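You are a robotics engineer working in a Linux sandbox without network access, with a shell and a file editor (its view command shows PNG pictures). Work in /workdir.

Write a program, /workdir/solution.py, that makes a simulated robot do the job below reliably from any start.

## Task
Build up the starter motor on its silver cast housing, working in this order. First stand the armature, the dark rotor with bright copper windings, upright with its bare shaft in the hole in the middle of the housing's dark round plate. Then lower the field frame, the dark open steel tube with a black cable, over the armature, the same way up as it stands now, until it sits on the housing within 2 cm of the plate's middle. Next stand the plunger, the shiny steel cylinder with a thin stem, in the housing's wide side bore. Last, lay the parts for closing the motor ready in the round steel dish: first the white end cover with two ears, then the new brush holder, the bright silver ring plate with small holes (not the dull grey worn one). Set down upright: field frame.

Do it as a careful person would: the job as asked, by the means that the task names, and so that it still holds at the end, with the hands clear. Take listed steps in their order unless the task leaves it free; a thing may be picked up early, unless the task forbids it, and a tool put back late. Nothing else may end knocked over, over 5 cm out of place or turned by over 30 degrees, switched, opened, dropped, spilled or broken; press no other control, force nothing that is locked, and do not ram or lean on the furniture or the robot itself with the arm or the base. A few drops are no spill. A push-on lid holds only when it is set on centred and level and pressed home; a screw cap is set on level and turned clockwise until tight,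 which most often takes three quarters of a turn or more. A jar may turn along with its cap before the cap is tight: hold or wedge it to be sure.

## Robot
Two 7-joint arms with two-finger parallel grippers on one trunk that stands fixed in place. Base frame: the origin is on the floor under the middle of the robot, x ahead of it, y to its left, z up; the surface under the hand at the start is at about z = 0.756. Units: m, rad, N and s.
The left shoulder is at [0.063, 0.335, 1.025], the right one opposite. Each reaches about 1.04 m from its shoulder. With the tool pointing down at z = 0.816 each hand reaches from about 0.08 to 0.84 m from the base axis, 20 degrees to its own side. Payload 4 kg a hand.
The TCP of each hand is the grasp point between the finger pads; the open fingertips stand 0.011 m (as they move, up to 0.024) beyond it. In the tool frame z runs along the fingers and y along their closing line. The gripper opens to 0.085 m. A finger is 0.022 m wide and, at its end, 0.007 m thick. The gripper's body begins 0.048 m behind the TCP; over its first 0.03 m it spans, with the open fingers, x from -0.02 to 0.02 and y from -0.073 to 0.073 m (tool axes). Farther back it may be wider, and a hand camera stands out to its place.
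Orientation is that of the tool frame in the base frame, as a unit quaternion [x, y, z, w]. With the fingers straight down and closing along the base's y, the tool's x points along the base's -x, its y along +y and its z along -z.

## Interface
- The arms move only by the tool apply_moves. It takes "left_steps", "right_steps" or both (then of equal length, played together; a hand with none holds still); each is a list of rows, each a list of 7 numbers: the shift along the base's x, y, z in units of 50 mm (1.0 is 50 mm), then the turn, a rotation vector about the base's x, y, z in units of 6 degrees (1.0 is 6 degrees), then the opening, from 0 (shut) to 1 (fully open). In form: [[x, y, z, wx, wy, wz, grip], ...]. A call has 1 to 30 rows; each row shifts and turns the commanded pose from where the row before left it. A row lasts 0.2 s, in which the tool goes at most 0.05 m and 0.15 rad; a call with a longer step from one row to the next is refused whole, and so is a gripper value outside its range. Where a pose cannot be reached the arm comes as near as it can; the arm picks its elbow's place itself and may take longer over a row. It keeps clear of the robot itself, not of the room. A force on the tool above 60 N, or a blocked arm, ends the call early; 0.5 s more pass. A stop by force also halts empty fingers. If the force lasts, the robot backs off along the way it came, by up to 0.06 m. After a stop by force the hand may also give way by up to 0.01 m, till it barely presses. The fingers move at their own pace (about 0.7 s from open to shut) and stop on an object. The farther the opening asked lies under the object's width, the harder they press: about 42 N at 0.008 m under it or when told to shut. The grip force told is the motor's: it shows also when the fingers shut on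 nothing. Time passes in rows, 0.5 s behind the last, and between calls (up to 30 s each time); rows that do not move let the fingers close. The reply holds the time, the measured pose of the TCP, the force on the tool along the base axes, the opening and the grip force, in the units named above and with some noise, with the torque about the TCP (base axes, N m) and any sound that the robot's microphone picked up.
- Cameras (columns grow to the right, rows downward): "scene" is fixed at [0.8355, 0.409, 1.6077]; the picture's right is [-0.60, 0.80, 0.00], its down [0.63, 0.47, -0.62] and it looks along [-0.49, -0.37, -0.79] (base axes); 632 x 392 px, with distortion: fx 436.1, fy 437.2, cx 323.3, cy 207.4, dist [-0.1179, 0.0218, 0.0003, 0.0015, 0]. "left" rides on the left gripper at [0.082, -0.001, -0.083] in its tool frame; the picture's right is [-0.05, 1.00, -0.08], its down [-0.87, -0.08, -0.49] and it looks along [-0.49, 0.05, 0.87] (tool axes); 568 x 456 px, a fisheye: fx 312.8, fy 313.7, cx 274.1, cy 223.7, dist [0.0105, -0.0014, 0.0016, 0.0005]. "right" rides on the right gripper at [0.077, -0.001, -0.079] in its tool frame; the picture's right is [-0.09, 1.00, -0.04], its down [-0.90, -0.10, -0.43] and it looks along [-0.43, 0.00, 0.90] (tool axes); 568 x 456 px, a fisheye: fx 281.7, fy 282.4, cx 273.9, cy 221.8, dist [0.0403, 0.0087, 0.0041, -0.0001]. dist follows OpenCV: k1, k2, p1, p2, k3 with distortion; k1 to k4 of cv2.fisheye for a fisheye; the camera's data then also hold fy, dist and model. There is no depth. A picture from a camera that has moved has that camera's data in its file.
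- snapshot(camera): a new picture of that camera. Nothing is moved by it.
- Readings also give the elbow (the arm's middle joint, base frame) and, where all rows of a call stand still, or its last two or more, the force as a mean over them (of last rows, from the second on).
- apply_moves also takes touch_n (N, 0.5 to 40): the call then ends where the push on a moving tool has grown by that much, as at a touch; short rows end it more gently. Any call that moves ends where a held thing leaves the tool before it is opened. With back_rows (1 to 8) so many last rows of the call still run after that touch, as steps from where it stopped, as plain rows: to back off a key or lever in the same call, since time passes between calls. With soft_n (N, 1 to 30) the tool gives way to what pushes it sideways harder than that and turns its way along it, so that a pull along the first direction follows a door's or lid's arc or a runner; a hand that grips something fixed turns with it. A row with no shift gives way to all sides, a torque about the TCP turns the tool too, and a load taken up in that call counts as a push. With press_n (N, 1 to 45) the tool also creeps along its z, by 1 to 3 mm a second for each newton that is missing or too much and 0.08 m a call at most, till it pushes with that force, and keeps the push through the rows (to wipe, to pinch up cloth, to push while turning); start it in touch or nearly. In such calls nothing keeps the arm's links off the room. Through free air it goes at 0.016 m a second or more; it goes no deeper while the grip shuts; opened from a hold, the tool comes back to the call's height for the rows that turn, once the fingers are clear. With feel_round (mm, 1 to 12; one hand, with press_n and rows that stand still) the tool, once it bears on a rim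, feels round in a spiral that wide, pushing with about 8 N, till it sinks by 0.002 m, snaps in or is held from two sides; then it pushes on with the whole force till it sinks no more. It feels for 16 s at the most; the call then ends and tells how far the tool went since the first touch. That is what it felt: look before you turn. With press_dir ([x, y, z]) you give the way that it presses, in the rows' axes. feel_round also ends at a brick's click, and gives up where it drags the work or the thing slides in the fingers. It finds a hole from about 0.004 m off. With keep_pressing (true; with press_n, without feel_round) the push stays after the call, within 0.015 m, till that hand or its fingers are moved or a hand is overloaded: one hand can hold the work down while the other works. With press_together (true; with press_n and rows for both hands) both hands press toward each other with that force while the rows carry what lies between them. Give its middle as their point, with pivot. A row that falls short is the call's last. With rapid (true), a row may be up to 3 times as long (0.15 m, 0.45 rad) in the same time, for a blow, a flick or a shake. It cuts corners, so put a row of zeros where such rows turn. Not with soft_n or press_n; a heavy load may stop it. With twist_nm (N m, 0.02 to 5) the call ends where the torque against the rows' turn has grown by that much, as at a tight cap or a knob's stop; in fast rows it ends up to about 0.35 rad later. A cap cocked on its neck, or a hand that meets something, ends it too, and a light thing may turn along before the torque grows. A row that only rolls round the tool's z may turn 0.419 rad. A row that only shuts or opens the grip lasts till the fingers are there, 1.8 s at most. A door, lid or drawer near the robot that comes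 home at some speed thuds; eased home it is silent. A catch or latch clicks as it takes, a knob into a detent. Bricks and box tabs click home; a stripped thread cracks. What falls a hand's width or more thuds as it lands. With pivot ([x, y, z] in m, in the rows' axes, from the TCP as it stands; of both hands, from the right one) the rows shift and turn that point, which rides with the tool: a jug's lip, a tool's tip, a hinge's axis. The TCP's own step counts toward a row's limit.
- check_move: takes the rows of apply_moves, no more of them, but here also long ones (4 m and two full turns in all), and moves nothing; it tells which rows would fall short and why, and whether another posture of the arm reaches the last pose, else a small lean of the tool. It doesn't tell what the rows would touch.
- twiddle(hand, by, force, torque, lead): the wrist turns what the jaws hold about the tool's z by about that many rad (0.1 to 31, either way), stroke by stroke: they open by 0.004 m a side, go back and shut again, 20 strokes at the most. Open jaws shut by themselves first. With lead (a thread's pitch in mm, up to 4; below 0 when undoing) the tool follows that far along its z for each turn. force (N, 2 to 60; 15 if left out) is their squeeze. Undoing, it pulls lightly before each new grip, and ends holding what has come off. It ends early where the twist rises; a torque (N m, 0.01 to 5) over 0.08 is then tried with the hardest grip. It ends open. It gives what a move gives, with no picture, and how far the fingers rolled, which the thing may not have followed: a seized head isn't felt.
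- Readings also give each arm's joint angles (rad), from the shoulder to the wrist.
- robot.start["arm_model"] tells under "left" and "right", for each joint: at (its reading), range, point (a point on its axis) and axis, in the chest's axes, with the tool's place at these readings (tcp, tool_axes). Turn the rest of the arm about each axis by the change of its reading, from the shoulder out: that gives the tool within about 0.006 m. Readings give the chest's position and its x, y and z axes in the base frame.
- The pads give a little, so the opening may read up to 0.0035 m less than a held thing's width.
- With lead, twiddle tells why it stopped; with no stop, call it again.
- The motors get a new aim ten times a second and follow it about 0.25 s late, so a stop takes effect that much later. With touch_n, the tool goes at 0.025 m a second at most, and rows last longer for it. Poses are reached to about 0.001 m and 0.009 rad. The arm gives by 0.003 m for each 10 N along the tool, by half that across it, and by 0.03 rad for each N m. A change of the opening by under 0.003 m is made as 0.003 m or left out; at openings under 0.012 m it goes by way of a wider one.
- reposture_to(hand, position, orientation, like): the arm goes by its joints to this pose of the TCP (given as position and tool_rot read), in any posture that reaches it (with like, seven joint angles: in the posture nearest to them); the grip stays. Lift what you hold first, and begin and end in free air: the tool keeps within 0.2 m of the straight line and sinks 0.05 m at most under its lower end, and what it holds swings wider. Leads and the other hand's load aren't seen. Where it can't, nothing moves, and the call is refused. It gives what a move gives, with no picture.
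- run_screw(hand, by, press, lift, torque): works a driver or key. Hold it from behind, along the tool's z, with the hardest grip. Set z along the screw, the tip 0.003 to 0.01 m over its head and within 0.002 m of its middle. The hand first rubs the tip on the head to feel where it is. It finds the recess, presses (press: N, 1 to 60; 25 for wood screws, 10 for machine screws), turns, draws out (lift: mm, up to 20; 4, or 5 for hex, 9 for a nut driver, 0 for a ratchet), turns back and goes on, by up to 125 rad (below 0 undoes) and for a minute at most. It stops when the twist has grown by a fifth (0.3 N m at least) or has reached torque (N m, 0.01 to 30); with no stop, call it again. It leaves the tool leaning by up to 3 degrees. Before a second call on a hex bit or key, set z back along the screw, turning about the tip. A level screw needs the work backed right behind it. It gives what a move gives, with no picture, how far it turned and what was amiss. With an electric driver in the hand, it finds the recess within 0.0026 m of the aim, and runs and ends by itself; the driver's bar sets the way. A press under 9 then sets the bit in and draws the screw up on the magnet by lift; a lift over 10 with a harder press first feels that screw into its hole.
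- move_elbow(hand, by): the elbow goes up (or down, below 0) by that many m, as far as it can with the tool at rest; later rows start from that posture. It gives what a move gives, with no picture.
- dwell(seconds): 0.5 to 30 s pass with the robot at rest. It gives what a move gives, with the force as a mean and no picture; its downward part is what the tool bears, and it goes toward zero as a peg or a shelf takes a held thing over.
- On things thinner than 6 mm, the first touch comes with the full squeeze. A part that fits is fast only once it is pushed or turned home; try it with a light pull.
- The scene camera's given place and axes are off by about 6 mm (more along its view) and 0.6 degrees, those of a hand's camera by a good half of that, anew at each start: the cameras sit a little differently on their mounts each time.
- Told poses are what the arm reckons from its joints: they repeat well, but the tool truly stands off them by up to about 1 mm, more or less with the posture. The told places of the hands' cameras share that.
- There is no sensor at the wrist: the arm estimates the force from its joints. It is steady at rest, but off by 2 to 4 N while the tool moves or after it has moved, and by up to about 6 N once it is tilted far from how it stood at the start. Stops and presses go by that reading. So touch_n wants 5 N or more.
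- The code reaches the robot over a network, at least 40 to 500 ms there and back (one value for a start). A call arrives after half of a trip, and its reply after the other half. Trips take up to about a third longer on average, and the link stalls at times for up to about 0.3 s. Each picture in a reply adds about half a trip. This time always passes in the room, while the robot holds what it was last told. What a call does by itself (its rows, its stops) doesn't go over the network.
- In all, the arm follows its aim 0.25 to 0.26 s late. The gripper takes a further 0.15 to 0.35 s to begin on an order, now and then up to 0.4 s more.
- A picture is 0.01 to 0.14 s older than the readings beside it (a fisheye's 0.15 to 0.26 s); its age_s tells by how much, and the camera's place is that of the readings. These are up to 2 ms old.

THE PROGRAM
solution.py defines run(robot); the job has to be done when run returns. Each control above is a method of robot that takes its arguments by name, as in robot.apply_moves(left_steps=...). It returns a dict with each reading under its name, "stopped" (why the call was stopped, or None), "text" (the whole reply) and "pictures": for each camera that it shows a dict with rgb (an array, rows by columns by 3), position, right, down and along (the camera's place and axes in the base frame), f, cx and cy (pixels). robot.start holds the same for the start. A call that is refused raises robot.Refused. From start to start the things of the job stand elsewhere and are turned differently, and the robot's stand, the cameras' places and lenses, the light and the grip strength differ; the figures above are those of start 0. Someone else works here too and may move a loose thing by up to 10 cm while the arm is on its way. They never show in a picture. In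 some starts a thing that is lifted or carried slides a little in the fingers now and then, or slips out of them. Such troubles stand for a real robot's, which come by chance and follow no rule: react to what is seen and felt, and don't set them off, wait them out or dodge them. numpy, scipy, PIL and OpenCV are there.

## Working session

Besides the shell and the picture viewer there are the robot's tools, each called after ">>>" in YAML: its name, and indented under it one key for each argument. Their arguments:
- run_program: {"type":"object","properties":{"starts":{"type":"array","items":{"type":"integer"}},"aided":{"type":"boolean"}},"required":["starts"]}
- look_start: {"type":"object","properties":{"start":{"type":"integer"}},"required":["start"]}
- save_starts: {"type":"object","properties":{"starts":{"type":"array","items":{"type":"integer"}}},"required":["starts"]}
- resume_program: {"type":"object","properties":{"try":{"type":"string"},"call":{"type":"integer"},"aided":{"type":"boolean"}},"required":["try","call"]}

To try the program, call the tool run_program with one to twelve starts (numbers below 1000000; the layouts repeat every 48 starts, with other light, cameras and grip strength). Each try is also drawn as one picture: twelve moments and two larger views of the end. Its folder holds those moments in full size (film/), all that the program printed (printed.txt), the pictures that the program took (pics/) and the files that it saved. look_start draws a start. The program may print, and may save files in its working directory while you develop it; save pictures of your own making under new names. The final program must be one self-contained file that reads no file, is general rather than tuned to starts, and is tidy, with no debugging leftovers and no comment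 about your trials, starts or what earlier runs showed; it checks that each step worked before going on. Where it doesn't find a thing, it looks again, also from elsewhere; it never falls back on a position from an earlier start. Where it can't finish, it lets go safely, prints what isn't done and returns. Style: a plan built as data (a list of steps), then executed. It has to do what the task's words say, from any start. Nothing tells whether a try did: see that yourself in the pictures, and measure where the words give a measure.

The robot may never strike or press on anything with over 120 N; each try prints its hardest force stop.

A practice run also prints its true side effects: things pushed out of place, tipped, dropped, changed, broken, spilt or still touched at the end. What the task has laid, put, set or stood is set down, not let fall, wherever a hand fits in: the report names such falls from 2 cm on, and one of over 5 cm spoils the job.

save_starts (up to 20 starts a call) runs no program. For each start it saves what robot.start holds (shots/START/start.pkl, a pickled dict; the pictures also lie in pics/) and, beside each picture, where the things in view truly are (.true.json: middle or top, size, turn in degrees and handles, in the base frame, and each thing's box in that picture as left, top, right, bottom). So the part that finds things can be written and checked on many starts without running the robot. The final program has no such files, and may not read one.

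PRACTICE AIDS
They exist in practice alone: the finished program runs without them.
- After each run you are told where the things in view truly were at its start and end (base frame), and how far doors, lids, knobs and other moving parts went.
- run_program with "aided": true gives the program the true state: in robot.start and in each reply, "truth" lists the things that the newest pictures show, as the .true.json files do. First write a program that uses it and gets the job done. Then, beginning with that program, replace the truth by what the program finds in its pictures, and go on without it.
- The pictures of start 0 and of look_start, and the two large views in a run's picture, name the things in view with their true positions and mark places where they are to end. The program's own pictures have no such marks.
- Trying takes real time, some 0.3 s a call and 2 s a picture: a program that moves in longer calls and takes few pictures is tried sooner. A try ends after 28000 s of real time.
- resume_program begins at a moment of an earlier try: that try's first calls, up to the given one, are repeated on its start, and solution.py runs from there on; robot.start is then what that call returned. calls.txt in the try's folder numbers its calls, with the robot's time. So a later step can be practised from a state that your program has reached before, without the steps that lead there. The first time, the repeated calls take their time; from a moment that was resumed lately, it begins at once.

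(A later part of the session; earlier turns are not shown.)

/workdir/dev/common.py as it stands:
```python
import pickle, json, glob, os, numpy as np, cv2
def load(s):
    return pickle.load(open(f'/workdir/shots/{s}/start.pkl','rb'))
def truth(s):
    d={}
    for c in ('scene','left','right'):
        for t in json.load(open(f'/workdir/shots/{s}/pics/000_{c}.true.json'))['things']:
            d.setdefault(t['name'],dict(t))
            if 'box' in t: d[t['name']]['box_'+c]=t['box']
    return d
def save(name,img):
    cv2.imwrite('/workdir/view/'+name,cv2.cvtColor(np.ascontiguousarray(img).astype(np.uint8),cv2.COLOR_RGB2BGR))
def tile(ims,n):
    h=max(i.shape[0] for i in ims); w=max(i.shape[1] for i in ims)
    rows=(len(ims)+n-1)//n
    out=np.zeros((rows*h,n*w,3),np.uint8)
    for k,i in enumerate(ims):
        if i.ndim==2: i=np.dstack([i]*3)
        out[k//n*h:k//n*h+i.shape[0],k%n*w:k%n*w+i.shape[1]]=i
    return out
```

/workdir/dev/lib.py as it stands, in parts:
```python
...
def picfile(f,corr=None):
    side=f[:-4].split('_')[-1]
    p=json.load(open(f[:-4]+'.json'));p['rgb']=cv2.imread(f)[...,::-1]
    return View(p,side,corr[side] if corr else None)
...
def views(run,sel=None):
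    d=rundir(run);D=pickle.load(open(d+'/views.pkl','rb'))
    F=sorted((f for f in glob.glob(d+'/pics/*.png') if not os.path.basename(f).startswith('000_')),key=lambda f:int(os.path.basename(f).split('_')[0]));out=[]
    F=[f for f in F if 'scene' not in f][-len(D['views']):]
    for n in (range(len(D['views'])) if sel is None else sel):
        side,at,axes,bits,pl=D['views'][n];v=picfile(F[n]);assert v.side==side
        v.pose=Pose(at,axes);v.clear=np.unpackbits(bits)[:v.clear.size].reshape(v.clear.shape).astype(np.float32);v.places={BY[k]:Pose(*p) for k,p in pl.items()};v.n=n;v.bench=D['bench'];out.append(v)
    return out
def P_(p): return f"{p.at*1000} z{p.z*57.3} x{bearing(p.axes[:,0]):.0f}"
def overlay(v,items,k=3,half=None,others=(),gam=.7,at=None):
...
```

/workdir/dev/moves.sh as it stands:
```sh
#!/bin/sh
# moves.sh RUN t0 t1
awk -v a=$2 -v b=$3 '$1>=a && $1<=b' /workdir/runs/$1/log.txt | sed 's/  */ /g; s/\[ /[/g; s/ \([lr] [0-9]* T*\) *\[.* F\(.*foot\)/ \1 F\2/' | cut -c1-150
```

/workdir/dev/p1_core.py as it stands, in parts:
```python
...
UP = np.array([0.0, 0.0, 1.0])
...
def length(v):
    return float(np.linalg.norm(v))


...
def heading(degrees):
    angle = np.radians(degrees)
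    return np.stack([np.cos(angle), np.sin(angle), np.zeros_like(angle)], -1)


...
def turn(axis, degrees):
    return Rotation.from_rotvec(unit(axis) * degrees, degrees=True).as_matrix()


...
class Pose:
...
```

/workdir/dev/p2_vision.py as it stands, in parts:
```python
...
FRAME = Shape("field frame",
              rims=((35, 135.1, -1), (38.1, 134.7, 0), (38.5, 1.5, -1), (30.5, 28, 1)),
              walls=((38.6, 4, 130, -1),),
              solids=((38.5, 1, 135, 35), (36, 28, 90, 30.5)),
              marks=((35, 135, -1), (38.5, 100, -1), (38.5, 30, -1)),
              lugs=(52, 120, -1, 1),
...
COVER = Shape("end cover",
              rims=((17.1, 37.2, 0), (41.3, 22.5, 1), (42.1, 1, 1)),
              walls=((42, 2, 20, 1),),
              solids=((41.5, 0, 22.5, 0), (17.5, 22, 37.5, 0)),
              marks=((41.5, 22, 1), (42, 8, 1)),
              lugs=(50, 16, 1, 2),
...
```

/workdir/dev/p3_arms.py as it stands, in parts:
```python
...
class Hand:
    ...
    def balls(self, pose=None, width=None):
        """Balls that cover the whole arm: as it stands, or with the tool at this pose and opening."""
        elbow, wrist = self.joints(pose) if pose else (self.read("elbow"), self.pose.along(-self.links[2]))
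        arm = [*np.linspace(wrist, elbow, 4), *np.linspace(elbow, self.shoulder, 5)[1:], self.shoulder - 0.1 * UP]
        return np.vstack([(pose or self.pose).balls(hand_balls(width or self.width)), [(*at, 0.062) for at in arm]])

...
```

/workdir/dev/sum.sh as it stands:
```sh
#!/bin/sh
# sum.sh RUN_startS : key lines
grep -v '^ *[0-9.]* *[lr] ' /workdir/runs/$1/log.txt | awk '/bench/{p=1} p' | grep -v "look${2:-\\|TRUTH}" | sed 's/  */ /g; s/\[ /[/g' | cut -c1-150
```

```bash
cd /workdir/dev; ./sum.sh 028_start5 | head -70
```

```text
 55.0 bench 0.7521237454868845
 55.0 STEP 0 armature call 33
 87.9 GRIP armature right 184 0 [628.3 -273.3 949. ] z[0. 0. -57.3] x-0 1.0s
 87.9 confirm armature [0.77] [-0. -0.8 0. ]
 110.4 confirm housing [0.79] [-0.3 0. -0. ]
 110.4 hold [1.2 0.1 197.2] z[-0.3 0.2 -57.3] x-0 -> [3.2 -1.1 197. ] z[-1.1 0.3 -57.3] x-0 [0.7, 0.52, 0.52, 0.48, 0.47, 0.44]
 110.4 pilot [-0.2 -0.1 0. ] [0.72] seat [576.8 -117.7 752.1]
 140.2 settle armature [578.9 -119.1 791.4] z[-0.6 0.1 57.3] x45 [0.6, 0.48, 0.4, 0.39, 0.38, 0.37] 0.5s
 140.2 ERROR armature 0.22
 140.2 STEP 1 field frame call 67
 155.6 GRIP field frame left 105 -48 [602.9 151.7 859.7] z[31.1 29. -38.3] x43 0.4s
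 155.6 confirm field frame [0.67] [-0.1 -0.2 0. ]
 182.0 confirm housing [0.74] [0.1 0.9 0. ]
 182.0 hold [-77.5 0.8 74.8] z[42.5 -0.2 -38.4] x-61 -> [-83. 0.6 77.5] z[43.5 -0.2 -37.3] x-61 [0.76, 0.76, 0.75, 0.75, 0.73, 0.72]
 265.1 TROUBLE the field frame does not go down into its seat [576.1 -118.4 851.1] []
 278.9 confirm housing [0.71] [0.1 -0.1 0. ]
 278.9 hold [-83. 0.6 77.5] z[43.5 -0.2 -37.3] x-61 -> [-92.2 0.4 87.2] z[43.3 -0.2 -37.6] x-61 [0.74, 0.71, 0.7, 0.61, 0.53, 0.51]
 303.7 settle field frame [575. -120.8 835.2] z[0.7 1.2 57.3] x15 [0.84, 0.52, 0.48, 0.48, 0.48, 0.44] 0.5s
 303.7 ERROR field frame 0.3
 303.7 STEP 2 plunger call 157
 321.4 GRIP plunger left 71 -55 [416.1 -220.3 780.2] z[32.8 2.3 -46.9] x-176 0.1s
 321.4 confirm plunger [0.74] [1.4 1.6 0. ]
 353.4 confirm side bore [0.69] [1.8 1.2 0. ]
 353.4 hold [-58.4 0. 61.1] z[46.9 0.2 -32.9] x-0 -> [-56.8 -2.3 59.5] z[46.6 0.2 -33.4] x-0 [0.85, 0.67, 0.66, 0.58, 0.55, 0.54]
 379.0 drift [-3.6 -0.2 -0.9]
 393.7 drift [0.5 -0.1 0.2]
 399.9 settle plunger [531.4 -11.8 771.3] z[0. 0.1 57.3] x-66 [0.8, 0.76, 0.55, 0.54, 0.52, 0.52] 0.3s
 399.9 ERROR plunger 0.11
 399.9 STEP 3 end cover call 210
 423.8 GRIP end cover left 31 0 [641.9 301.9 799.6] z[0. -0. -57.3] x-3 0.3s
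 423.8 TROUBLE the end cover is not where it was [0.08]
 423.8 SEARCH end cover
 437.4 settle end cover False [0.39, 0.39, 0.39, 0.38, 0.37, 0.37] 5.6s
 455.8 settle end cover False [0.49, 0.47, 0.45, 0.45, 0.45, 0.42] 5.7s
 474.3 settle end cover False [0.32, 0.32, 0.29, 0.29, 0.29, 0.29] 6.2s
 491.0 settle end cover False [0.37, 0.37, 0.35, 0.35, 0.35, 0.34] 5.9s
 506.1 settle end cover False [0.46, 0.45, 0.45, 0.43, 0.43, 0.43] 2.8s
 527.4 settle end cover [687. -134. 782.2] z[3.2 3.6 57.1] x54 [0.75, 0.75, 0.74, 0.74, 0.74, 0.74] 5.4s
 545.6 GRIP end cover right 33 -35 [688.5 -142.7 833. ] z[0.9 29.6 -49. ] x82 0.2s
 545.6 TROUBLE the end cover is not where it was [0.31]
 545.6 SEARCH end cover
 556.3 settle end cover [688.4 -135.9 781.9] z[-1.6 -0.8 57.3] x57 [0.77, 0.77, 0.76, 0.74, 0.73, 0.73] 4.3s
 571.9 GRIP end cover right 33 -35 [686.3 -148.6 831.9] z[3.3 33.4 -46.4] x88 0.2s
 571.9 TROUBLE the end cover is not where it was [0.32]
 571.9 SEARCH end cover
 582.6 settle end cover [688.6 -135.7 781.7] z[-2.3 -1.8 57.2] x53 [0.78, 0.78, 0.76, 0.76, 0.76, 0.75] 4.5s
 598.8 GRIP end cover right 33 -35 [685.3 -149.2 831.4] z[5.6 34.1 -45.7] x85 0.2s
 598.8 TROUBLE the end cover is not where it was [0.33]
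 598.8 SEARCH end cover
 609.4 settle end cover [687.9 -135.1 781.7] z[0. -3.1 57.2] x54 [0.76, 0.76, 0.76, 0.75, 0.74, 0.74] 5.2s
 626.4 GRIP end cover right 33 -35 [686.8 -149.8 831.2] z[3.2 35.2 -45.1] x84 0.2s
 626.4 TROUBLE the end cover is not where it was [0.28]
 626.4 SEARCH end cover
 637.0 settle end cover [688.8 -135.4 781.9] z[-2.4 -2.2 57.2] x56 [0.77, 0.77, 0.76, 0.76, 0.75, 0.75] 4.7s
 653.3 GRIP end cover right 33 -35 [686. -149.3 831.5] z[4. 34.6 -45.5] x88 0.2s
 653.3 TROUBLE the end cover is not where it was [0.31]
 653.3 SEARCH end cover
 664.1 settle end cover [688.6 -135.3 781.7] z[-2.5 -2.4 57.2] x53 [0.78, 0.76, 0.76, 0.74, 0.74, 0.73] 5.0s
 664.1 TROUBLE it did not work in 6 attempts []
 675.5 END
```

```bash
cd /workdir/runs/028_start5; ls; ls film; cat printed.txt | head -30; cd /workdir/dev; ./moves.sh 028_start5 140 200 | grep -v "TRUTH" | head -40
```

```text
calls.txt
film
film.png
log.txt
pics
printed.txt
solution.py
state0.pkl
state1.pkl
state2.pkl
state3.pkl
views.pkl
00_0s.png
01_24s.png
02_52s.png
03_94s.png
04_124s.png
05_161s.png
06_222s.png
07_279s.png
08_353s.png
09_444s.png
10_551s.png
11_676s.png
done: stand the armature in the hole of the housing's plate
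lower the field frame over the armature: the field frame does not go down into its seat
done: lower the field frame over the armature
done: stand the plunger in the side bore
lay the end cover in the dish: the end cover is not where it was
lay the end cover in the dish: the end cover is not where it was
lay the end cover in the dish: the end cover is not where it was
lay the end cover in the dish: the end cover is not where it was
lay the end cover in the dish: the end cover is not where it was
lay the end cover in the dish: the end cover is not where it was
giving up: it did not work in 6 attempts
not done: lay the end cover in the dish
not done: lay the new brush holder in the dish
 140.2 r 9 [577.1 -118.3 1054.5] z[-0.3 -1.7 -57.3] x45 F [-1.7 0.4 -0.8] w59.5 e1/61 
 140.2 look 17 left
 140.2 look 18 right
 140.2 settle armature [578.9 -119.1 791.4] z[-0.6 0.1 57.3] x45 [0.6, 0.48, 0.4, 0.39, 0.38, 0.37] 0.5s
 140.2 ERROR armature 0.22
 140.2 STEP 1 field frame call 67
 145.0 r 16 [391.3 -534.5 1134.8] z[0.1 0.1 -57.3] x0 F [-1.4 1. 0.3] w59.5 e1/68 
 145.9 look unwind right [-19 10 15 79 -2 91 35] [-19 10 15 79 -2 91 35]
 150.9 l 19 [385.6 534.1 1134.7] z[-0.1 -0.2 -57.3] x0 F [1. -0.4 -1.9] w85.2 e1/68 
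 150.9 look unwind left [-37 9 -6 79 0 90 31] [-37 9 -6 79 0 90 31]
 155.6 l 17 [602.6 151.3 924.4] z[31. 29. -38.4] x43 F [1. 2.5 0.7] w85.2 e12/56 
 155.6 GRIP field frame left 105 -48 [602.9 151.7 859.7] z[31.1 29. -38.3] x43 0.4s
 155.6 look 19 left
 155.6 confirm field frame [0.67] [-0.1 -0.2 0. ]
 157.4 l 5 [603. 151.6 908.8] z[31.3 29.3 -38.1] x43 F [2.8 0.3 1.9] w85.2 e12/55 
 160.7 l 13 T [603. 151.8 858.6] z[31.1 29.1 -38.3] x43 F [2.4 1.3 0.6] w85.2 e13/52 
 161.8 l 3 [603.1 151.4 859.8] z[31. 29.1 -38.4] x43 F [2.1 0.6 0. ] w85.2 e13/52 
 163.3 l 4 [603.1 151.5 859.7] z[31. 29.1 -38.4] x43 F [2. 0.4 -0.1] w85.2 e13/52 
 165.1 l 4 [601.9 151.2 859.8] z[30.9 29.2 -38.4] x43 F [-0.3 -0.1 0.8] w78.0 e13/52 
 167.7 l 10 [602.5 151.2 889.3] z[31.1 29. -38.4] x43 F [1.8 1.4 -15.7] w76.8 e13/54 
 177.1 l 35  F [2.2 1.8 -16.6] w76.8 e0/66 foot [574.9 -117.1 1039.6] z[0.6 -0.4 57.3] x15 
 182.0 r 17 [518.5 -257.1 1080.4] z[26.9 46.5 -20. ] x60 F [-1.2 1.3 0.5] w85.2 e1/66 
 182.0 look 20 left
 182.0 look 21 right
 182.0 confirm housing [0.74] [0.1 0.9 0. ]
 182.0 hold [-77.5 0.8 74.8] z[42.5 -0.2 -38.4] x-61 -> [-83. 0.6 77.5] z[43.5 -0.2 -37.3] x-61 [0.76, 0.76, 0.75, 0.75, 0.73, 0.72]
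 185.7 l 6  F [2.3 -0.6 -15.5] w76.8 e1/66 foot [576.5 -116.5 1014.7] z[0.3 -0.1 57.3] x15 
 191.1 l 44 T F [1.8 -0.3 -17.1] w76.8 e2/65 foot [575.8 -115.9 920.7] z[0.2 -0.2 57.3] x15 touch
 193.7 l 6  F [0.9 -1.2 -17.6] w76.8 e2/65 foot [576.9 -116.3 927.8] z[0.2 -0.1 57.3] x15 
 194.9 l 3  F [1.5 -1.4 -17.6] w76.8 e2/65 foot [576.4 -116.9 928.2] z[-0.3 0.3 57.3] x15 
 196.1 l 3  F [1.4 -1.6 -17.4] w76.8 e2/65 foot [576.4 -117. 928.3] z[-0.3 0.3 57.3] x15 
 197.3 l 3  F [1.4 -1. -17.8] w76.8 e2/65 foot [576.3 -115.5 928.6] z[-0.3 0.3 57.3] x15 
 198.5 l 3  F [1.8 -1.1 -17.7] w76.8 e2/65 foot [576.1 -116.1 928.2] z[-0.3 0.3 57.3] x15 
```

```bash
cd /workdir/dev; python -c "
import cv2,numpy as np
d='/workdir/runs/028_start5/film/'
ims=[cv2.imread(d+f) for f in ('05_161s.png','06_222s.png','07_279s.png','08_353s.png')]
print(ims[0].shape)
ims=[cv2.resize(i,(640,int(640*i.shape[0]/i.shape[1]))) for i in ims]
cv2.imwrite('/workdir/view/a.png',np.vstack([np.hstack(ims[:2]),np.hstack(ims[2:])]))
"; ./moves.sh 028_start5 198 300 | grep " T \|TROUBLE\|hold\|TRUTH"; grep -i "thud\|sound" ../runs/028_start5/log.txt | head
```

```text
(400, 640, 3)
 200.6 l 23 T F [1.9 -0.6 -10.3] w76.8 e2/65 foot [576.3 -116.8 910.8] z[-0.8 0.8 57.3] x15 touch
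 210.8 l 20 T F [2.3 -1.2 -14.5] w76.8 e4/62 foot [577.7 -118.3 841. ] z[-0.4 0.2 57.3] x15 
 213.5 l 13 T F [3.7 -2.8 -10.2] w76.8 e5/62 foot [578.6 -118.6 838.5] z[-0.6 0.3 57.3] x15 touch
 222.3 l 2 T F [2. 0. -12.9] w76.8 e4/62 foot [577.5 -116.2 842.2] z[0.3 0.2 57.3] x15 
 224.2 l 14 T F [1.9 -1. -10.7] w76.8 e4/62 foot [577.9 -116.6 838.6] z[-0.2 0.3 57.3] x15 touch
 234.1 l 1 T F [3.3 0.1 -12.9] w76.8 e4/62 foot [575.2 -117.5 842.2] z[-0.2 -0.2 57.3] x15 
 235.7 l 14 T F [1. 0.1 -11.5] w76.8 e4/62 foot [575.4 -117.7 842.2] z[-0.3 -0.1 57.3] x15 touch
 245.9 l 2 T F [3. 0.1 -13.1] w76.8 e4/62 foot [579. -117.3 842.7] z[-0.4 0. 57.3] x15 
 247.5 l 14 T F [3.7 1.3 -9.9] w76.8 e4/62 foot [578.9 -117.4 842.7] z[-0.5 0. 57.3] x15 touch
 254.5 l 2 T F [2.7 -0.5 -9.6] w76.8 e4/62 foot [576.6 -115.2 842.2] z[-0.5 1. 57.3] x15 touch
 259.9 l 2 T F [3.2 0.8 -9.9] w76.8 e4/62 foot [576.3 -118.9 842.7] z[0.1 0.1 57.3] x15 
 261.7 l 14 T F [3.3 -0.8 -8.4] w76.8 e4/62 foot [576.5 -118.9 842.7] z[-0. 0.1 57.3] x15 touch
 265.1 TROUBLE the field frame does not go down into its seat [576.1 -118.4 851.1] []
 278.9 TRUTH field frame seat [0.577, -0.117, 0.834] -88.0
 278.9 hold [-83. 0.6 77.5] z[43.5 -0.2 -37.3] x-61 -> [-92.2 0.4 87.2] z[43.3 -0.2 -37.6] x-61 [0.74, 0.71, 0.7, 0.61, 0.53, 0.51]
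 278.9 TRUTH field frame [0.584, -0.112, 1.098] 42.0 1 [1.029, 1.166]
 294.4 l 44 T F [3. -0.3 -15.1] w76.8 e4/63 foot [576.7 -117.6 838.6] z[-0.3 0.2 57.3] x15 
 296.8 l 11 T F [2.3 -1.1 -15.2] w76.8 e4/62 foot [575.9 -117.3 831.4] z[0.1 0.1 57.3] x15 touch
```

View /workdir/view/a.png

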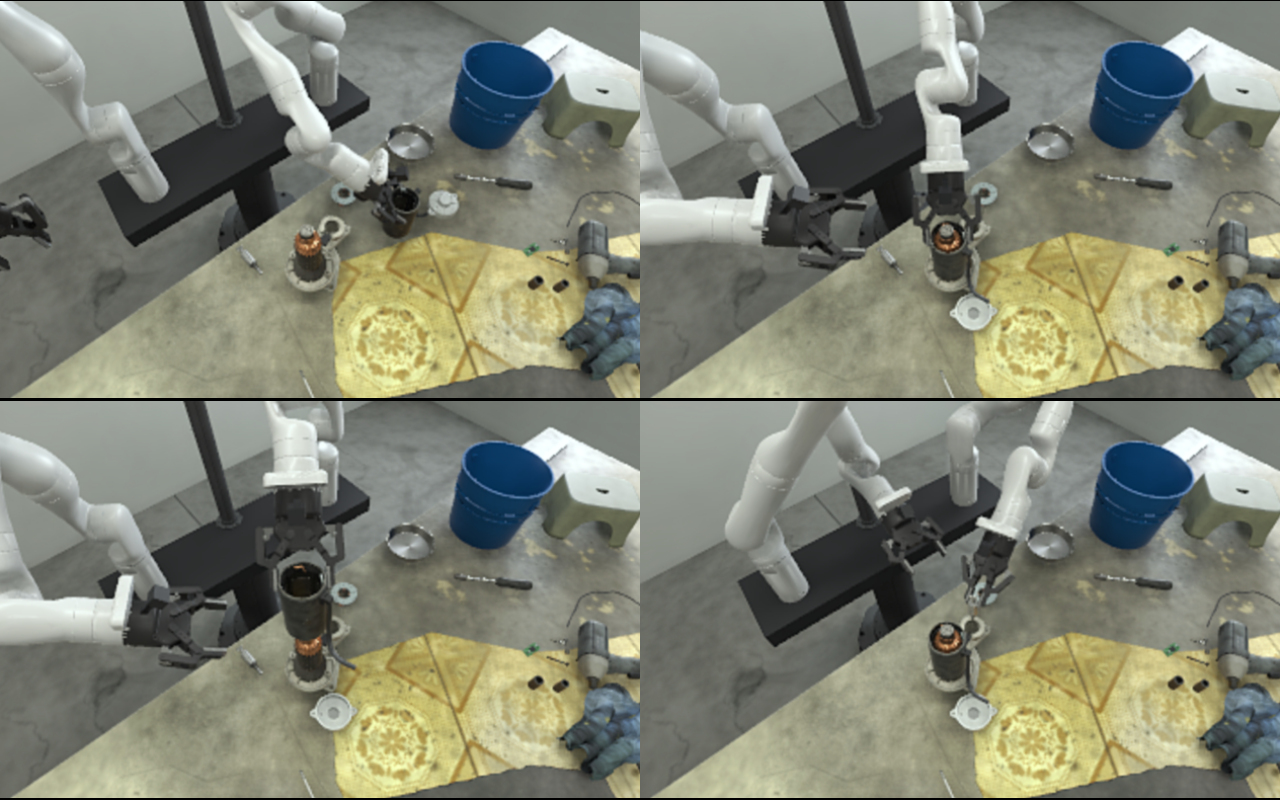

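```bash
cd /workdir/dev; cat > t1.py <<'E'
from lib import *
V=views('028_start5')
c=V[19].places[COVER]; f=V[19].places[FRAME]
print(P_(c),P_(f), length((c.at-f.at)[:2]))
print(f.balls(FRAME.lumps)*1000)
ims=[]
for n in (2,3,4,5,19):
    v=V[n]; ims.append(overlay(v,[(COVER,c)],k=3,half=70,at=(c.at+f.at)/2+[0,.03,0.02]))
v=V[21]; ims.append(cv2.resize(v.rgb,(420,420)))
save('a.png',tile(ims,3))
E
python t1.py; grep -n "def tile" -A4 common.py
```

```text
[641.9 301.9 752.1] z[-0.   0.  57.3] x87 [605.  153.6 752.1] z[-0.   0.  57.3] x93 0.15277537968229968
[[602.8 195.6 872.1  10. ]
 [602.3 203.6 872.1  13. ]
 [610.1 209.  852.1   8. ]
 [616.  210.3 827.1   8. ]
 [619.8 213.5 802.1   8. ]
 [622.4 222.6 777.1   8. ]
 [623.3 242.7 764.1   8. ]
 [623.3 262.7 760.1   8. ]
 [623.4 279.8 760.1   8. ]]
13:def tile(ims,n):
14-    h=max(i.shape[0] for i in ims); w=max(i.shape[1] for i in ims)
15-    rows=(len(ims)+n-1)//n
16-    out=np.zeros((rows*h,n*w,3),np.uint8)
17-    for k,i in enumerate(ims):
```

View /workdir/view/a.png

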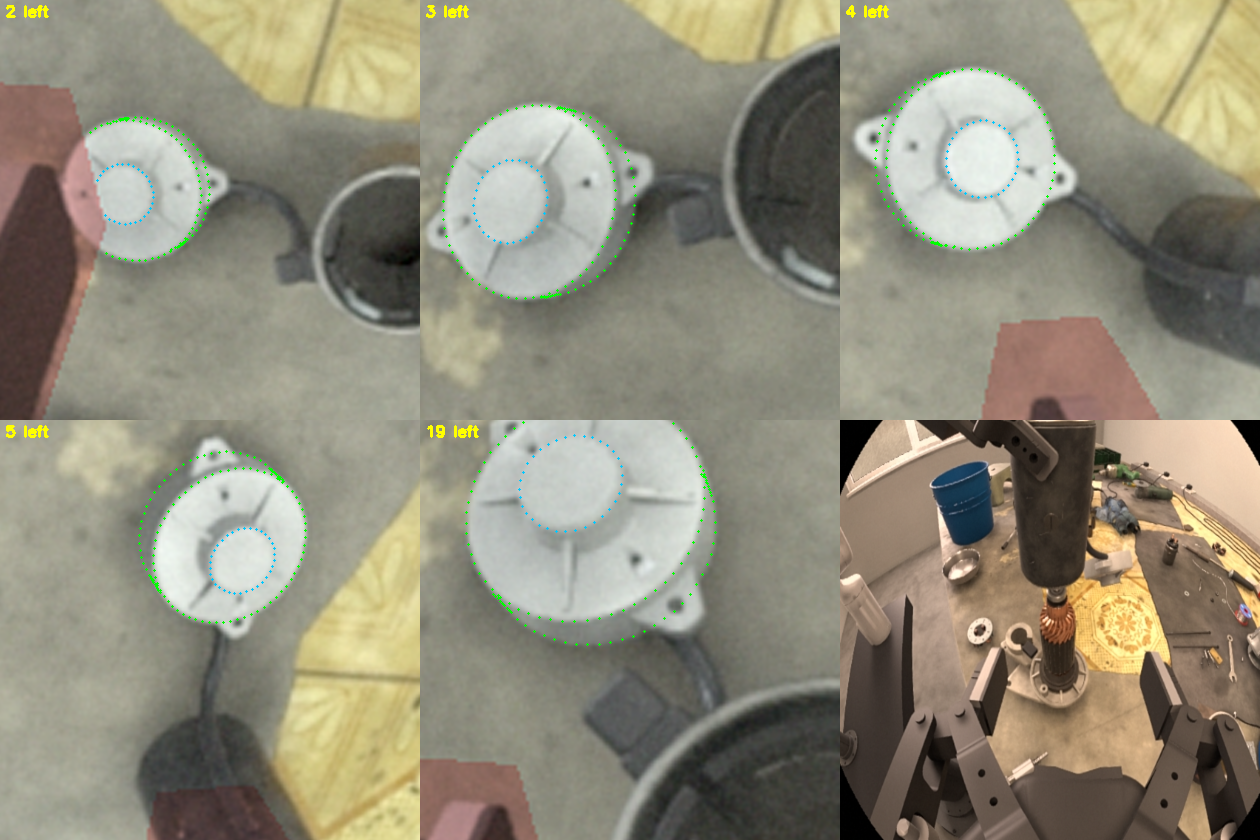

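```bash
cd /workdir/dev; cat common.py | head -30; sed -n 1,40p mock.py; ls /workdir/shots/5 /workdir/shots/5/pics; python -c "
import json,glob
for t in json.load(open(glob.glob('/workdir/shots/5/pics/*scene.true.json')[0])): print(t)
" | cut -c1-220
```

```text
import pickle, json, glob, os, numpy as np, cv2
def load(s):
    return pickle.load(open(f'/workdir/shots/{s}/start.pkl','rb'))
def truth(s):
    d={}
    for c in ('scene','left','right'):
        for t in json.load(open(f'/workdir/shots/{s}/pics/000_{c}.true.json'))['things']:
            d.setdefault(t['name'],dict(t))
            if 'box' in t: d[t['name']]['box_'+c]=t['box']
    return d
def save(name,img):
    cv2.imwrite('/workdir/view/'+name,cv2.cvtColor(np.ascontiguousarray(img).astype(np.uint8),cv2.COLOR_RGB2BGR))
def tile(ims,n):
    h=max(i.shape[0] for i in ims); w=max(i.shape[1] for i in ims)
    rows=(len(ims)+n-1)//n
    out=np.zeros((rows*h,n*w,3),np.uint8)
    for k,i in enumerate(ims):
        if i.ndim==2: i=np.dstack([i]*3)
        out[k//n*h:k//n*h+i.shape[0],k%n*w:k%n*w+i.shape[1]]=i
    return out
from lib import *
class Robot:
    class Refused(Exception): pass
    def __init__(s,start): s.start=start;s.r={k:v for k,v in start.items() if k!='pictures'}
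    def check_move(s,**k): return {}
    reposture_to=check_move
    def apply_moves(s,left_steps=None,right_steps=None,**k):
        side='left' if left_steps else 'right'
        for row in left_steps or right_steps:
            assert length(row[:3])<=1 and length(row[3:6])*6<=8.59,row
            s.r[side+'_position']=np.array(s.r[side+'_position'])+.05*np.array(row[:3])
            s.r[side+'_tool_rot']=(Rotation.from_rotvec(np.array(row[3:6])*6,degrees=True)*Rotation.from_quat(s.r[side+'_tool_rot'])).as_quat()
            s.r[side+'_gripper_width']=min(row[6]*.085+.004,.085);s.r['t']+=.2
        h=s.hands[side=='right'];s.r[side+'_elbow']=h.joints(Pose(s.r[side+'_position'],Rotation.from_quat(s.r[side+'_tool_rot']).as_matrix()))[0]
        return dict(s.r,stopped=None)
def world(s):
    T=truth(s)
    if s+48<60:
        for k,v in truth(s+48).items(): T.setdefault(k,v)
    job=Job(Robot(load(s)));job.hands[0].robot.hands=job.hands;sc=job.scene;b=sc.bench=T['drive housing']['foot_top_z'][0]
    at=lambda n:np.array([*T[n].get('centre',T[n].get('top'))[:2],b])
    hy=T['drive housing']['yaw']
    pl=at('drive housing')+.0496*heading(hy+21.6)
    sc.note(PLATE,Pose(pl));sc.note(BORE,Pose(pl+.115*heading(hy+202.2)))
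    fy=T['field frame']['yaw'];f=at('field frame')-.009*heading(fy)
    cy=fy-24
    sc.note(FRAME,Pose(f,turn(UP,cy)));sc.note(ARMATURE,Pose(at('armature')))
    sc.note(COVER,Pose(at('end cover'),turn(UP,T['end cover']['yaw'])));sc.note(HOLDER,Pose(at('brush holder')))
    sc.note(DISH,Pose(at('steel parts dish') if 'steel parts dish' in T else np.array([.37,.42,b])))
    ax=turn(UP,T['solenoid plunger']['yaw']+90)@turn([0,1,0],-90)
    sc.note(PLUNGER,Pose(at('solenoid plunger')+.0113*UP-.05*ax[:,2],ax))
    for h in job.hands: h.look=lambda:None
    return job
def desc(p): return f"{bearing(p.axes[:,0]):4.0f}/{angle_between(p.z,-UP):2.0f}"
if __name__=='__main__':
  for s in map(int,sys.argv[1:]):
    if 'drive housing' not in truth(s): continue
    job=world(s);sc=job.scene;out=f'{s:2d}';t0=time.time()
    for h in job.hands: h.go(h.home)
    try:
/workdir/shots/5:
pics
start.pkl

/workdir/shots/5/pics:
000_left.json
000_left.png
000_left.true.json
000_right.json
000_right.png
000_right.true.json
000_scene.json
000_scene.png
000_scene.true.json
time_s
things
```

```bash
cd /workdir/dev; cat > t2.py <<'E'
from mock import *
rows=[]
for s in range(48):
    T=truth(s)
    if s+48<60:
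        for k,v in truth(s+48).items(): T.setdefault(k,v)
    if 'field frame' not in T: print(s,'no frame'); continue
    b=T['field frame']['foot_top_z'][0]
    at=lambda n:np.array([*T[n].get('centre',T[n].get('top'))[:2],b])
    fy=T['field frame']['yaw'];f=Pose(at('field frame')-.009*heading(fy),turn(UP,fy-24))
    tip=f.balls([(68, -21, 25, 8), (88, -23, 12, 8), (108, -24, 8, 8), (125, -25, 8, 8)])[:,:2]
    near=[]
    for n,t in T.items():
        if n.startswith('field frame') or 'size' not in t: continue
        r=min(t['size'][:2])/2
        d=np.linalg.norm(tip-at(n)[:2],axis=1).min()-r
        if d<.03: near.append((n,round(d*1000)))
    if near: print(s,round(fy-24),near)
print(truth(5)['field frame'],truth(5)['end cover'])
E
python t2.py
```

```text
2 -119 [('brush holder', 23)]
4 -171 [('brush holder', 20)]
5 92 [('end cover', -13)]
13 64 [('end cover', 1)]
14 -131 [('brush holder', 7)]
18 67 [('end cover', 24)]
22 -96 [('drive housing', -4)]
25 141 [('steel parts dish', 17)]
26 -95 [('plunger bore', 19), ('drive housing', -13)]
31 -181 [('brush holder', 18)]
32 -119 [('brush holder', -11)]
33 -111 [('drive housing', -5)]
34 -111 [('drive housing', -7)]
35 -56 [('drive housing', 19)]
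41 -81 [('plunger bore', 25), ('drive housing', -5)]
44 -134 [('brush holder', 21)]
45 -75 [('drive housing', -13)]
{'name': 'field frame', 'centre': [0.601, 0.161, 0.82], 'size': [0.095, 0.077, 0.135], 'yaw': 116.0, 'tilt': 0, 'foot_top_z': [0.752, 0.887], 'box': [377, 183, 416, 235], 'box_scene': [377, 183, 416, 235], 'box_left': [200, 267, 275, 363], 'box_right': [425, 197, 499, 274]} {'name': 'end cover', 'centre': [0.642, 0.302, 0.772], 'size': [0.11, 0.084, 0.038], 'yaw': -93.0, 'tilt': 1, 'foot_top_z': [0.752, 0.792], 'box': [422, 187, 452, 216], 'box_scene': [422, 187, 452, 216], 'box_left': [297, 282, 363, 330], 'box_right': [482, 215, 515, 251]}
```

```bash
cd /workdir/dev; cat > t1.py <<'E'
from mock import *
V=views('028_start5',[20,21,22,23])
ims=[]
for v in V:
    f=v.places[FRAME]
    ims.append(overlay(v,[],k=4,half=40,at=f([.11,-.024,.0])))
for s in (5,53,13,14,32,26,45,0):
    T=truth(s);b=T['field frame']['foot_top_z'][0]
    at=lambda n:np.array([*T[n].get('centre',T[n].get('top'))[:2],b])
    fy=T['field frame']['yaw'];f=Pose(at('field frame')-.009*heading(fy),turn(UP,fy-24))
    v=picfile(f'/workdir/shots/{s}/pics/000_left.png');v.n=s
    ims.append(overlay(v,[],k=3,half=53,at=f([.11,-.024,.0])))
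    print(s,{n:(T[n]['tilt'],T[n]['foot_top_z']) for n in ('end cover','brush holder') if n in T})
save('a.png',tile(ims,4))
E
python t1.py
```

```text
5 {'end cover': (1, [0.752, 0.792]), 'brush holder': (0, [0.752, 0.771])}
53 {'end cover': (1, [0.752, 0.792]), 'brush holder': (0, [0.752, 0.771])}
13 {'end cover': (0, [0.752, 0.79]), 'brush holder': (0, [0.752, 0.771])}
14 {'end cover': (0, [0.757, 0.795]), 'brush holder': (0, [0.757, 0.776])}
32 {'end cover': (0, [0.765, 0.803]), 'brush holder': (0, [0.765, 0.784])}
26 {'end cover': (0, [0.751, 0.789]), 'brush holder': (0, [0.751, 0.77])}
45 {'end cover': (0, [0.763, 0.801]), 'brush holder': (0, [0.763, 0.782])}
0 {'end cover': (0, [0.756, 0.794]), 'brush holder': (0, [0.756, 0.775])}
```

View /workdir/view/a.png

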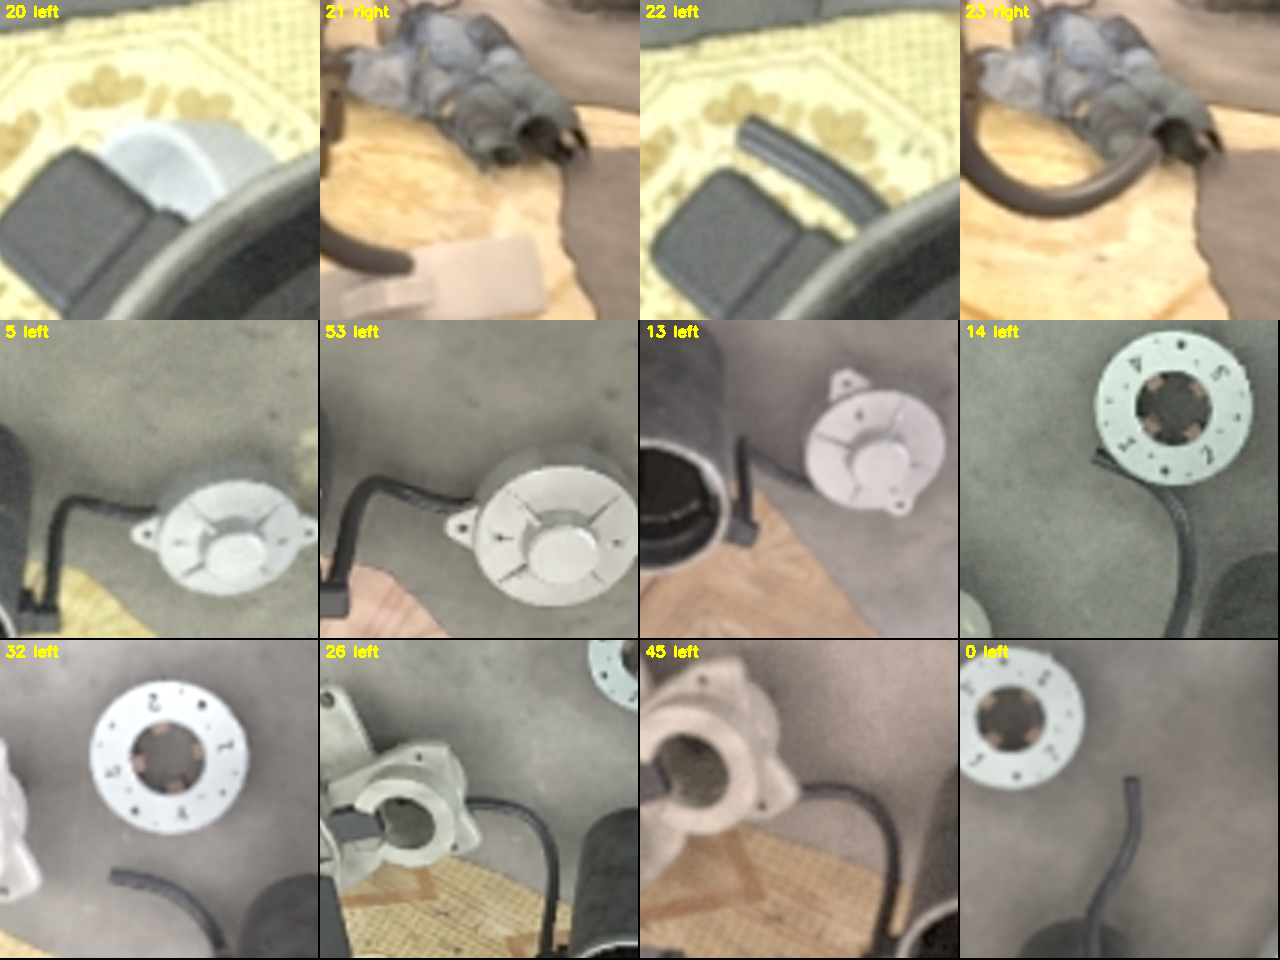

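```bash
cd /workdir/dev; ./moves.sh 028_start8 92 150 | grep -v "look\|seat" | head -32; ./sum.sh 028_start42 | sed -n 1,45p
```

```text
 92.2 r 5 [545.1 -350.5 1009.7] z[0. 0. -57.3] x0 F [-0.8 0.2 -0.2] w60.5 e1/65 
 95.5 r 13 T [544.9 -350.6 960.4] z[0. 0. -57.3] x0 F [0.4 -1.1 1. ] w60.1 e1/64 
 96.7 r 3 [544.3 -349.9 960.4] z[0. 0. -57.3] x0 F [0.2 -1.7 1.4] w60.5 e1/64 
 98.7 r 4 [544.3 -349.9 960.4] z[0. -0.1 -57.3] x0 F [0.1 -1.6 1.4] w37.2 e1/64 
 100.7 r 4 [544.3 -350. 960.5] z[0. -0.1 -57.3] x0 F [0. -1.8 1.6] w32.0 e1/64 
 103.2 r 10 [544.7 -350. 986.7] z[-0.1 -0. -57.3] x0 F [0.6 -1.7 -10.6] w26.8 e1/64 
 108.2 r 21  F [-0.1 0.5 -11.4] w26.8 e1/61 foot [602.2 -178.9 880.3] z[0. 0. 57.3] x30 
 113.6 l 21 [565.2 -79.6 950.4] z[23.6 -40.4 -33. ] x-60 F [1.7 2. 1.6] w85.2 e0/62 
 113.6 confirm housing [0.7] [-1. 0.4 -0. ]
 113.6 hold [0.3 -0.2 196.7] z[-0. 0.1 -57.3] x0 -> [5.7 -1.4 201.1] z[-0.7 0.1 -57.3] x0 [0.64, 0.6, 0.57, 0.54, 0.44, 0.41]
 113.6 TRUTH armature [0.606, -0.176, 0.961] 125.0 1 [0.855, 1.067]
 117.3 r 7  F [0. 1.8 9.6] w26.8 e1/61 foot [604.6 -174.8 865.3] z[-0.7 -0.6 57.3] x30 
 118.9 r 5  F [-0.6 2. 25.3] w26.4 e1/61 foot [605.8 -174.4 863.7] z[-1.1 -0.8 57.3] x30 
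 120.5 r 5  F [-1.6 2. 42. ] w26.4 e1/61 foot [604.9 -175.1 863.7] z[-0.7 -0.3 57.3] x30 
 120.5 TROUBLE the right arm fell short of its aim [604.9 -175.1 863.7] []
 126.5 l 21 [391.5 535. 1134.8] z[0.2 -0.5 -57.3] x-0 F [-0.1 1. -1.1] w85.2 e4/68 
 131.8 r 11  F [-3. 1.1 24.1] w26.4 e1/61 foot [595.4 -179.2 864. ] z[1.2 -0.1 57.3] x15 
 133.2 r 4  F [-2.6 1.4 5.1] w26.4 e0/60 foot [597.3 -178.6 864.2] z[1. 0.1 57.3] x15 
 134.7 r 4  F [-1.3 0.1 -11.9] w26.4 e0/60 foot [599.5 -183. 865.1] z[0.5 0.9 57.3] x15 
 134.7 TROUBLE the right arm fell short of its aim [599.5 -183. 865.1] []
 136.7 r 6  F [-0.9 -1. -11.8] w26.4 e1/61 foot [602.2 -176.8 877.4] z[-0.1 -0.1 57.3] x15 
 142.5 l 21 [563.6 -77.6 950.7] z[23.5 -40.7 -32.8] x-59 F [1.2 1.1 1.9] w85.2 e21/55 
 142.5 confirm housing [0.74] [-0.1 -0.2 -0. ]
 142.5 hold [5. -1.5 201.1] z[-0.7 0.1 -57.3] x0 -> [9.3 -0.9 220.6] z[-1.9 0.3 -57.3] x0 [0.68, 0.66, 0.59, 0.55, 0.54, 0.53]
 142.5 TRUTH armature [0.605, -0.178, 0.963] 115.0 1 [0.857, 1.069]
 145.6 r 4  F [-1.8 0.5 -11.5] w26.4 e1/60 foot [600. -178.1 851.6] z[0.2 -0.1 57.3] x15 
 146.8 r 3  F [-1.7 0.6 -11.2] w26.4 e1/60 foot [601.4 -178.4 852. ] z[0.2 -0. 57.3] x15 
 149.0 r 8  F [-0.3 -0.8 -11.5] w26.4 e1/58 foot [601.5 -176.4 851.7] z[4.3 -10.1 56.2] x15 
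 58.7 bench 0.7624884936673703
 58.7 STEP 0 armature call 34
 90.4 GRIP armature right 184 0 [582.6 -322.8 959.4] z[0. -0. -57.3] x-0 1.0s
 90.4 confirm armature [0.79] [-0.2 -0.2 0. ]
 105.1 TROUBLE the armature has slipped from the fingers [583.3 -322.6 890.5] []
 111.1 SEARCH armature
 122.2 settle armature [582.7 -322.9 762.5] z[-0. 0. 57.3] x0 [0.82, 0.38, 0.38, 0.37, 0.36, 0.35] 1.2s
 134.1 GRIP armature right 184 0 [582.7 -322.9 959.4] z[0. -0. -57.3] x15 1.0s
 134.1 confirm armature [0.79] [0. 0.2 0. ]
 156.3 confirm housing [0.85] [-0.1 0.6 -0. ]
 156.3 hold [-0.3 -0.9 197.4] z[0.2 0.3 -57.3] x15 -> [1.2 -1.3 198. ] z[-0.5 0.3 -57.3] x15 [0.72, 0.59, 0.51, 0.48, 0.48, 0.47]
 156.3 pilot [-0.1 -0. -0. ] [0.86] seat [590.8 -120.2 762.5]
 185.3 settle armature [589.3 -123. 801.9] z[0.4 0.5 57.3] x15 [0.67, 0.4, 0.4, 0.39, 0.37, 0.36] 0.4s
 185.3 ERROR armature 0.27
 185.3 STEP 1 field frame call 92
 200.3 GRIP field frame left 105 -48 [591.6 139.4 870.1] z[42.2 5.9 -38.3] x8 0.4s
 200.3 confirm field frame [0.62] [-1.1 -0.3 0. ]
 224.9 confirm housing [0.72] [0.3 -0.9 -0. ]
 224.9 hold [-77.8 0.4 74.1] z[42.5 -0.2 -38.4] x-15 -> [-80.6 0.9 77.1] z[42.6 -0.2 -38.3] x-15 [0.76, 0.7, 0.67, 0.64, 0.49, 0.48]
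 318.4 TROUBLE the field frame does not go down into its seat [592.6 -125.5 863.8] []
 332.2 confirm housing [0.8] [-0. -0.2 -0. ]
 332.2 hold [-80.6 0.9 77.1] z[42.6 -0.2 -38.3] x-15 -> [-87.1 0.5 79.4] z[43.5 -0.1 -37.3] x-15 [0.79, 0.78, 0.77, 0.77, 0.72, 0.67]
 358.9 settle field frame [592.3 -123.2 843.4] z[-0.2 0.8 57.3] x-30 [0.67, 0.48, 0.48, 0.47, 0.46, 0.46] 0.5s
 358.9 ERROR field frame 0.17
 358.9 STEP 2 plunger call 188
 376.6 GRIP plunger left 71 -55 [421.4 -208.6 790.6] z[32.9 -0.5 -46.9] x179 0.1s
 376.6 confirm plunger [0.66] [-1.3 1. 0. ]
 404.6 confirm side bore [0.56] [0.9 0.4 -0. ]
 404.6 hold [-57.6 -0.2 61.4] z[46.8 0.2 -33. ] x0 -> [-58.8 -1. 66.5] z[45.3 0.2 -35. ] x0 [0.78, 0.78, 0.75, 0.73, 0.72, 0.7]
 408.8 confirm side bore [0.64] [0. 0.3 -0. ]
 408.8 hold [-58.8 -1. 66.5] z[45.3 0.2 -35. ] x0 -> [-61.9 0.2 66.1] z[46.5 0.2 -33.4] x0 [0.7, 0.67, 0.64, 0.64, 0.61, 0.6]
 431.7 drift [-3.4 -1.2 -0.1]
 441.3 drift [0.6 -0.5 0.4]
 447.4 settle plunger [554.5 -10.8 781.8] z[-0.3 -0.4 57.3] x-71 [0.77, 0.6, 0.6, 0.59, 0.58, 0.55] 0.4s
 447.4 ERROR plunger 0.13
 447.4 STEP 3 end cover call 237
 462.7 GRIP end cover left 31 0 [730.5 271.7 810. ] z[0. 0. -57.3] x3 0.3s
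 462.7 confirm end cover [0.84] [-0.3 -0.5 0. ]
 480.3 confirm dish [0.69] [-0.1 -0.7 0. ]
 480.3 hold [-0. 0.1 47.9] z[-0.1 -0. -57.3] x0 -> [-0.2 0.3 48.2] z[-0.7 -0. -57.3] x0 [0.68, 0.68, 0.51, 0.5, 0.43, 0.38]
 493.7 settle end cover [513.3 382.3 775.2] z[0.5 -0. 57.3] x15 [0.81, 0.81, 0.79, 0.77, 0.76, 0.76] 1.3s
 493.7 ERROR end cover 0.11
 493.7 STEP 4 brush holder call 261
 504.5 GRIP brush holder left 17 0 [459.9 131.4 781. ] z[0. 0. -57.3] x-30 1.2s
 504.5 confirm brush holder [0.95] [-0.7 0.2 0. ]
```

```bash
cd /workdir/dev; for r in 028_start42 027_start21 027_start3 028_start8; do grep -B4 "has slipped\|not come along" ../runs/$r/log.txt | sed 's/  */ /g; s/\[ /[/g' | cut -c1-260; echo; done; grep -l "slipped\|come along" ../runs/*/log.txt | wc -l;  ls -d ../runs/*/log.txt | wc -l; grep "slipped\|come along" ../runs/*/log.txt | cut -c1-140
```

```text
 96.7 r 3 [582.7 -323. 959.7] z[0. 0. -57.3] x0 F [0.4 -0.7 0.5] w60.3 e1/62 
 98.7 r 4 [582.7 -323. 959.8] z[0. 0. -57.3] x0 F [0.3 -0.7 0.5] w37.2 e1/62 
 100.4 r 4 [582.7 -323. 959.8] z[0. 0. -57.3] x0 F [0.4 -1. 0.7] w31.7 e1/62 
 103.0 r 10 [583.3 -322.7 989.8] z[-0.1 -0. -57.3] x0 F [0. -1. -10.3] w31.7 e1/63 
 105.1 TROUBLE the armature has slipped from the fingers [583.3 -322.6 890.5] []

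 105.4 r 4 [410.2 -451.5 958.5] z[-0.2 0.1 -57.3] x-15 F [-1.2 0. -2.7] w60.4 e1/68 
 107.2 r 4 [410.1 -451.5 958.4] z[-0.2 0.1 -57.3] x-15 F [-1.2 0.1 -2.5] w37.2 e1/68 
 109.2 r 4 [410.2 -451.4 958.5] z[-0.2 0.1 -57.3] x-15 F [-1.3 0.7 -2.2] w31.6 e1/68 
 111.9 r 10 [409.9 -451.7 987.9] z[-0.2 0.1 -57.3] x-15 F [-0.1 1.9 -15. ] w31.6 e1/68 
 113.6 TROUBLE the armature has slipped from the fingers []

 101.0 r 3 [485.8 -227.6 955.8] z[0. 0. -57.3] x15 F [-0.5 1.8 5.9] w60.5 e1/66 
 102.9 r 4 [485.9 -227.7 955.8] z[0. 0. -57.3] x15 F [-0.5 1.8 6. ] w37.1 e1/66 
 104.7 r 4 [485.8 -227.7 955.8] z[0. 0. -57.3] x15 F [-0.4 1.7 6. ] w31.7 e1/66 
 107.3 r 10 [485.5 -228.1 985.1] z[-0.1 -0. -57.3] x15 F [-1.8 2. -9.5] w31.7 e1/66 
 109.3 TROUBLE the armature has slipped from the fingers []


8
34
../runs/009_start21/log.txt: 275.5 TROUBLE the end cover has slipped from the fingers []
../runs/020_start21/log.txt: 102.1 TROUBLE the armature has slipped from the fingers []
../runs/021_start0/log.txt: 571.9 TROUBLE the plunger has slipped from the fingers []
../runs/021_start0/log.txt: 583.6 TROUBLE the plunger has slipped from the fingers []
../runs/022_start25/log.txt: 434.9 TROUBLE the plunger has slipped from the fingers []
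../runs/022_start25/log.txt: 446.8 TROUBLE the plunger has slipped from the fingers []
../runs/027_start21/log.txt: 113.6 TROUBLE the armature has slipped from the fingers []
../runs/027_start3/log.txt: 109.3 TROUBLE the armature has slipped from the fingers []
../runs/028_start20/log.txt: 262.6 TROUBLE the armature has slipped from the fingers [ 564.4 -299.7  830.8] []
../runs/028_start42/log.txt: 105.1 TROUBLE the armature has slipped from the fingers [ 583.3 -322.6  890.5] []
```

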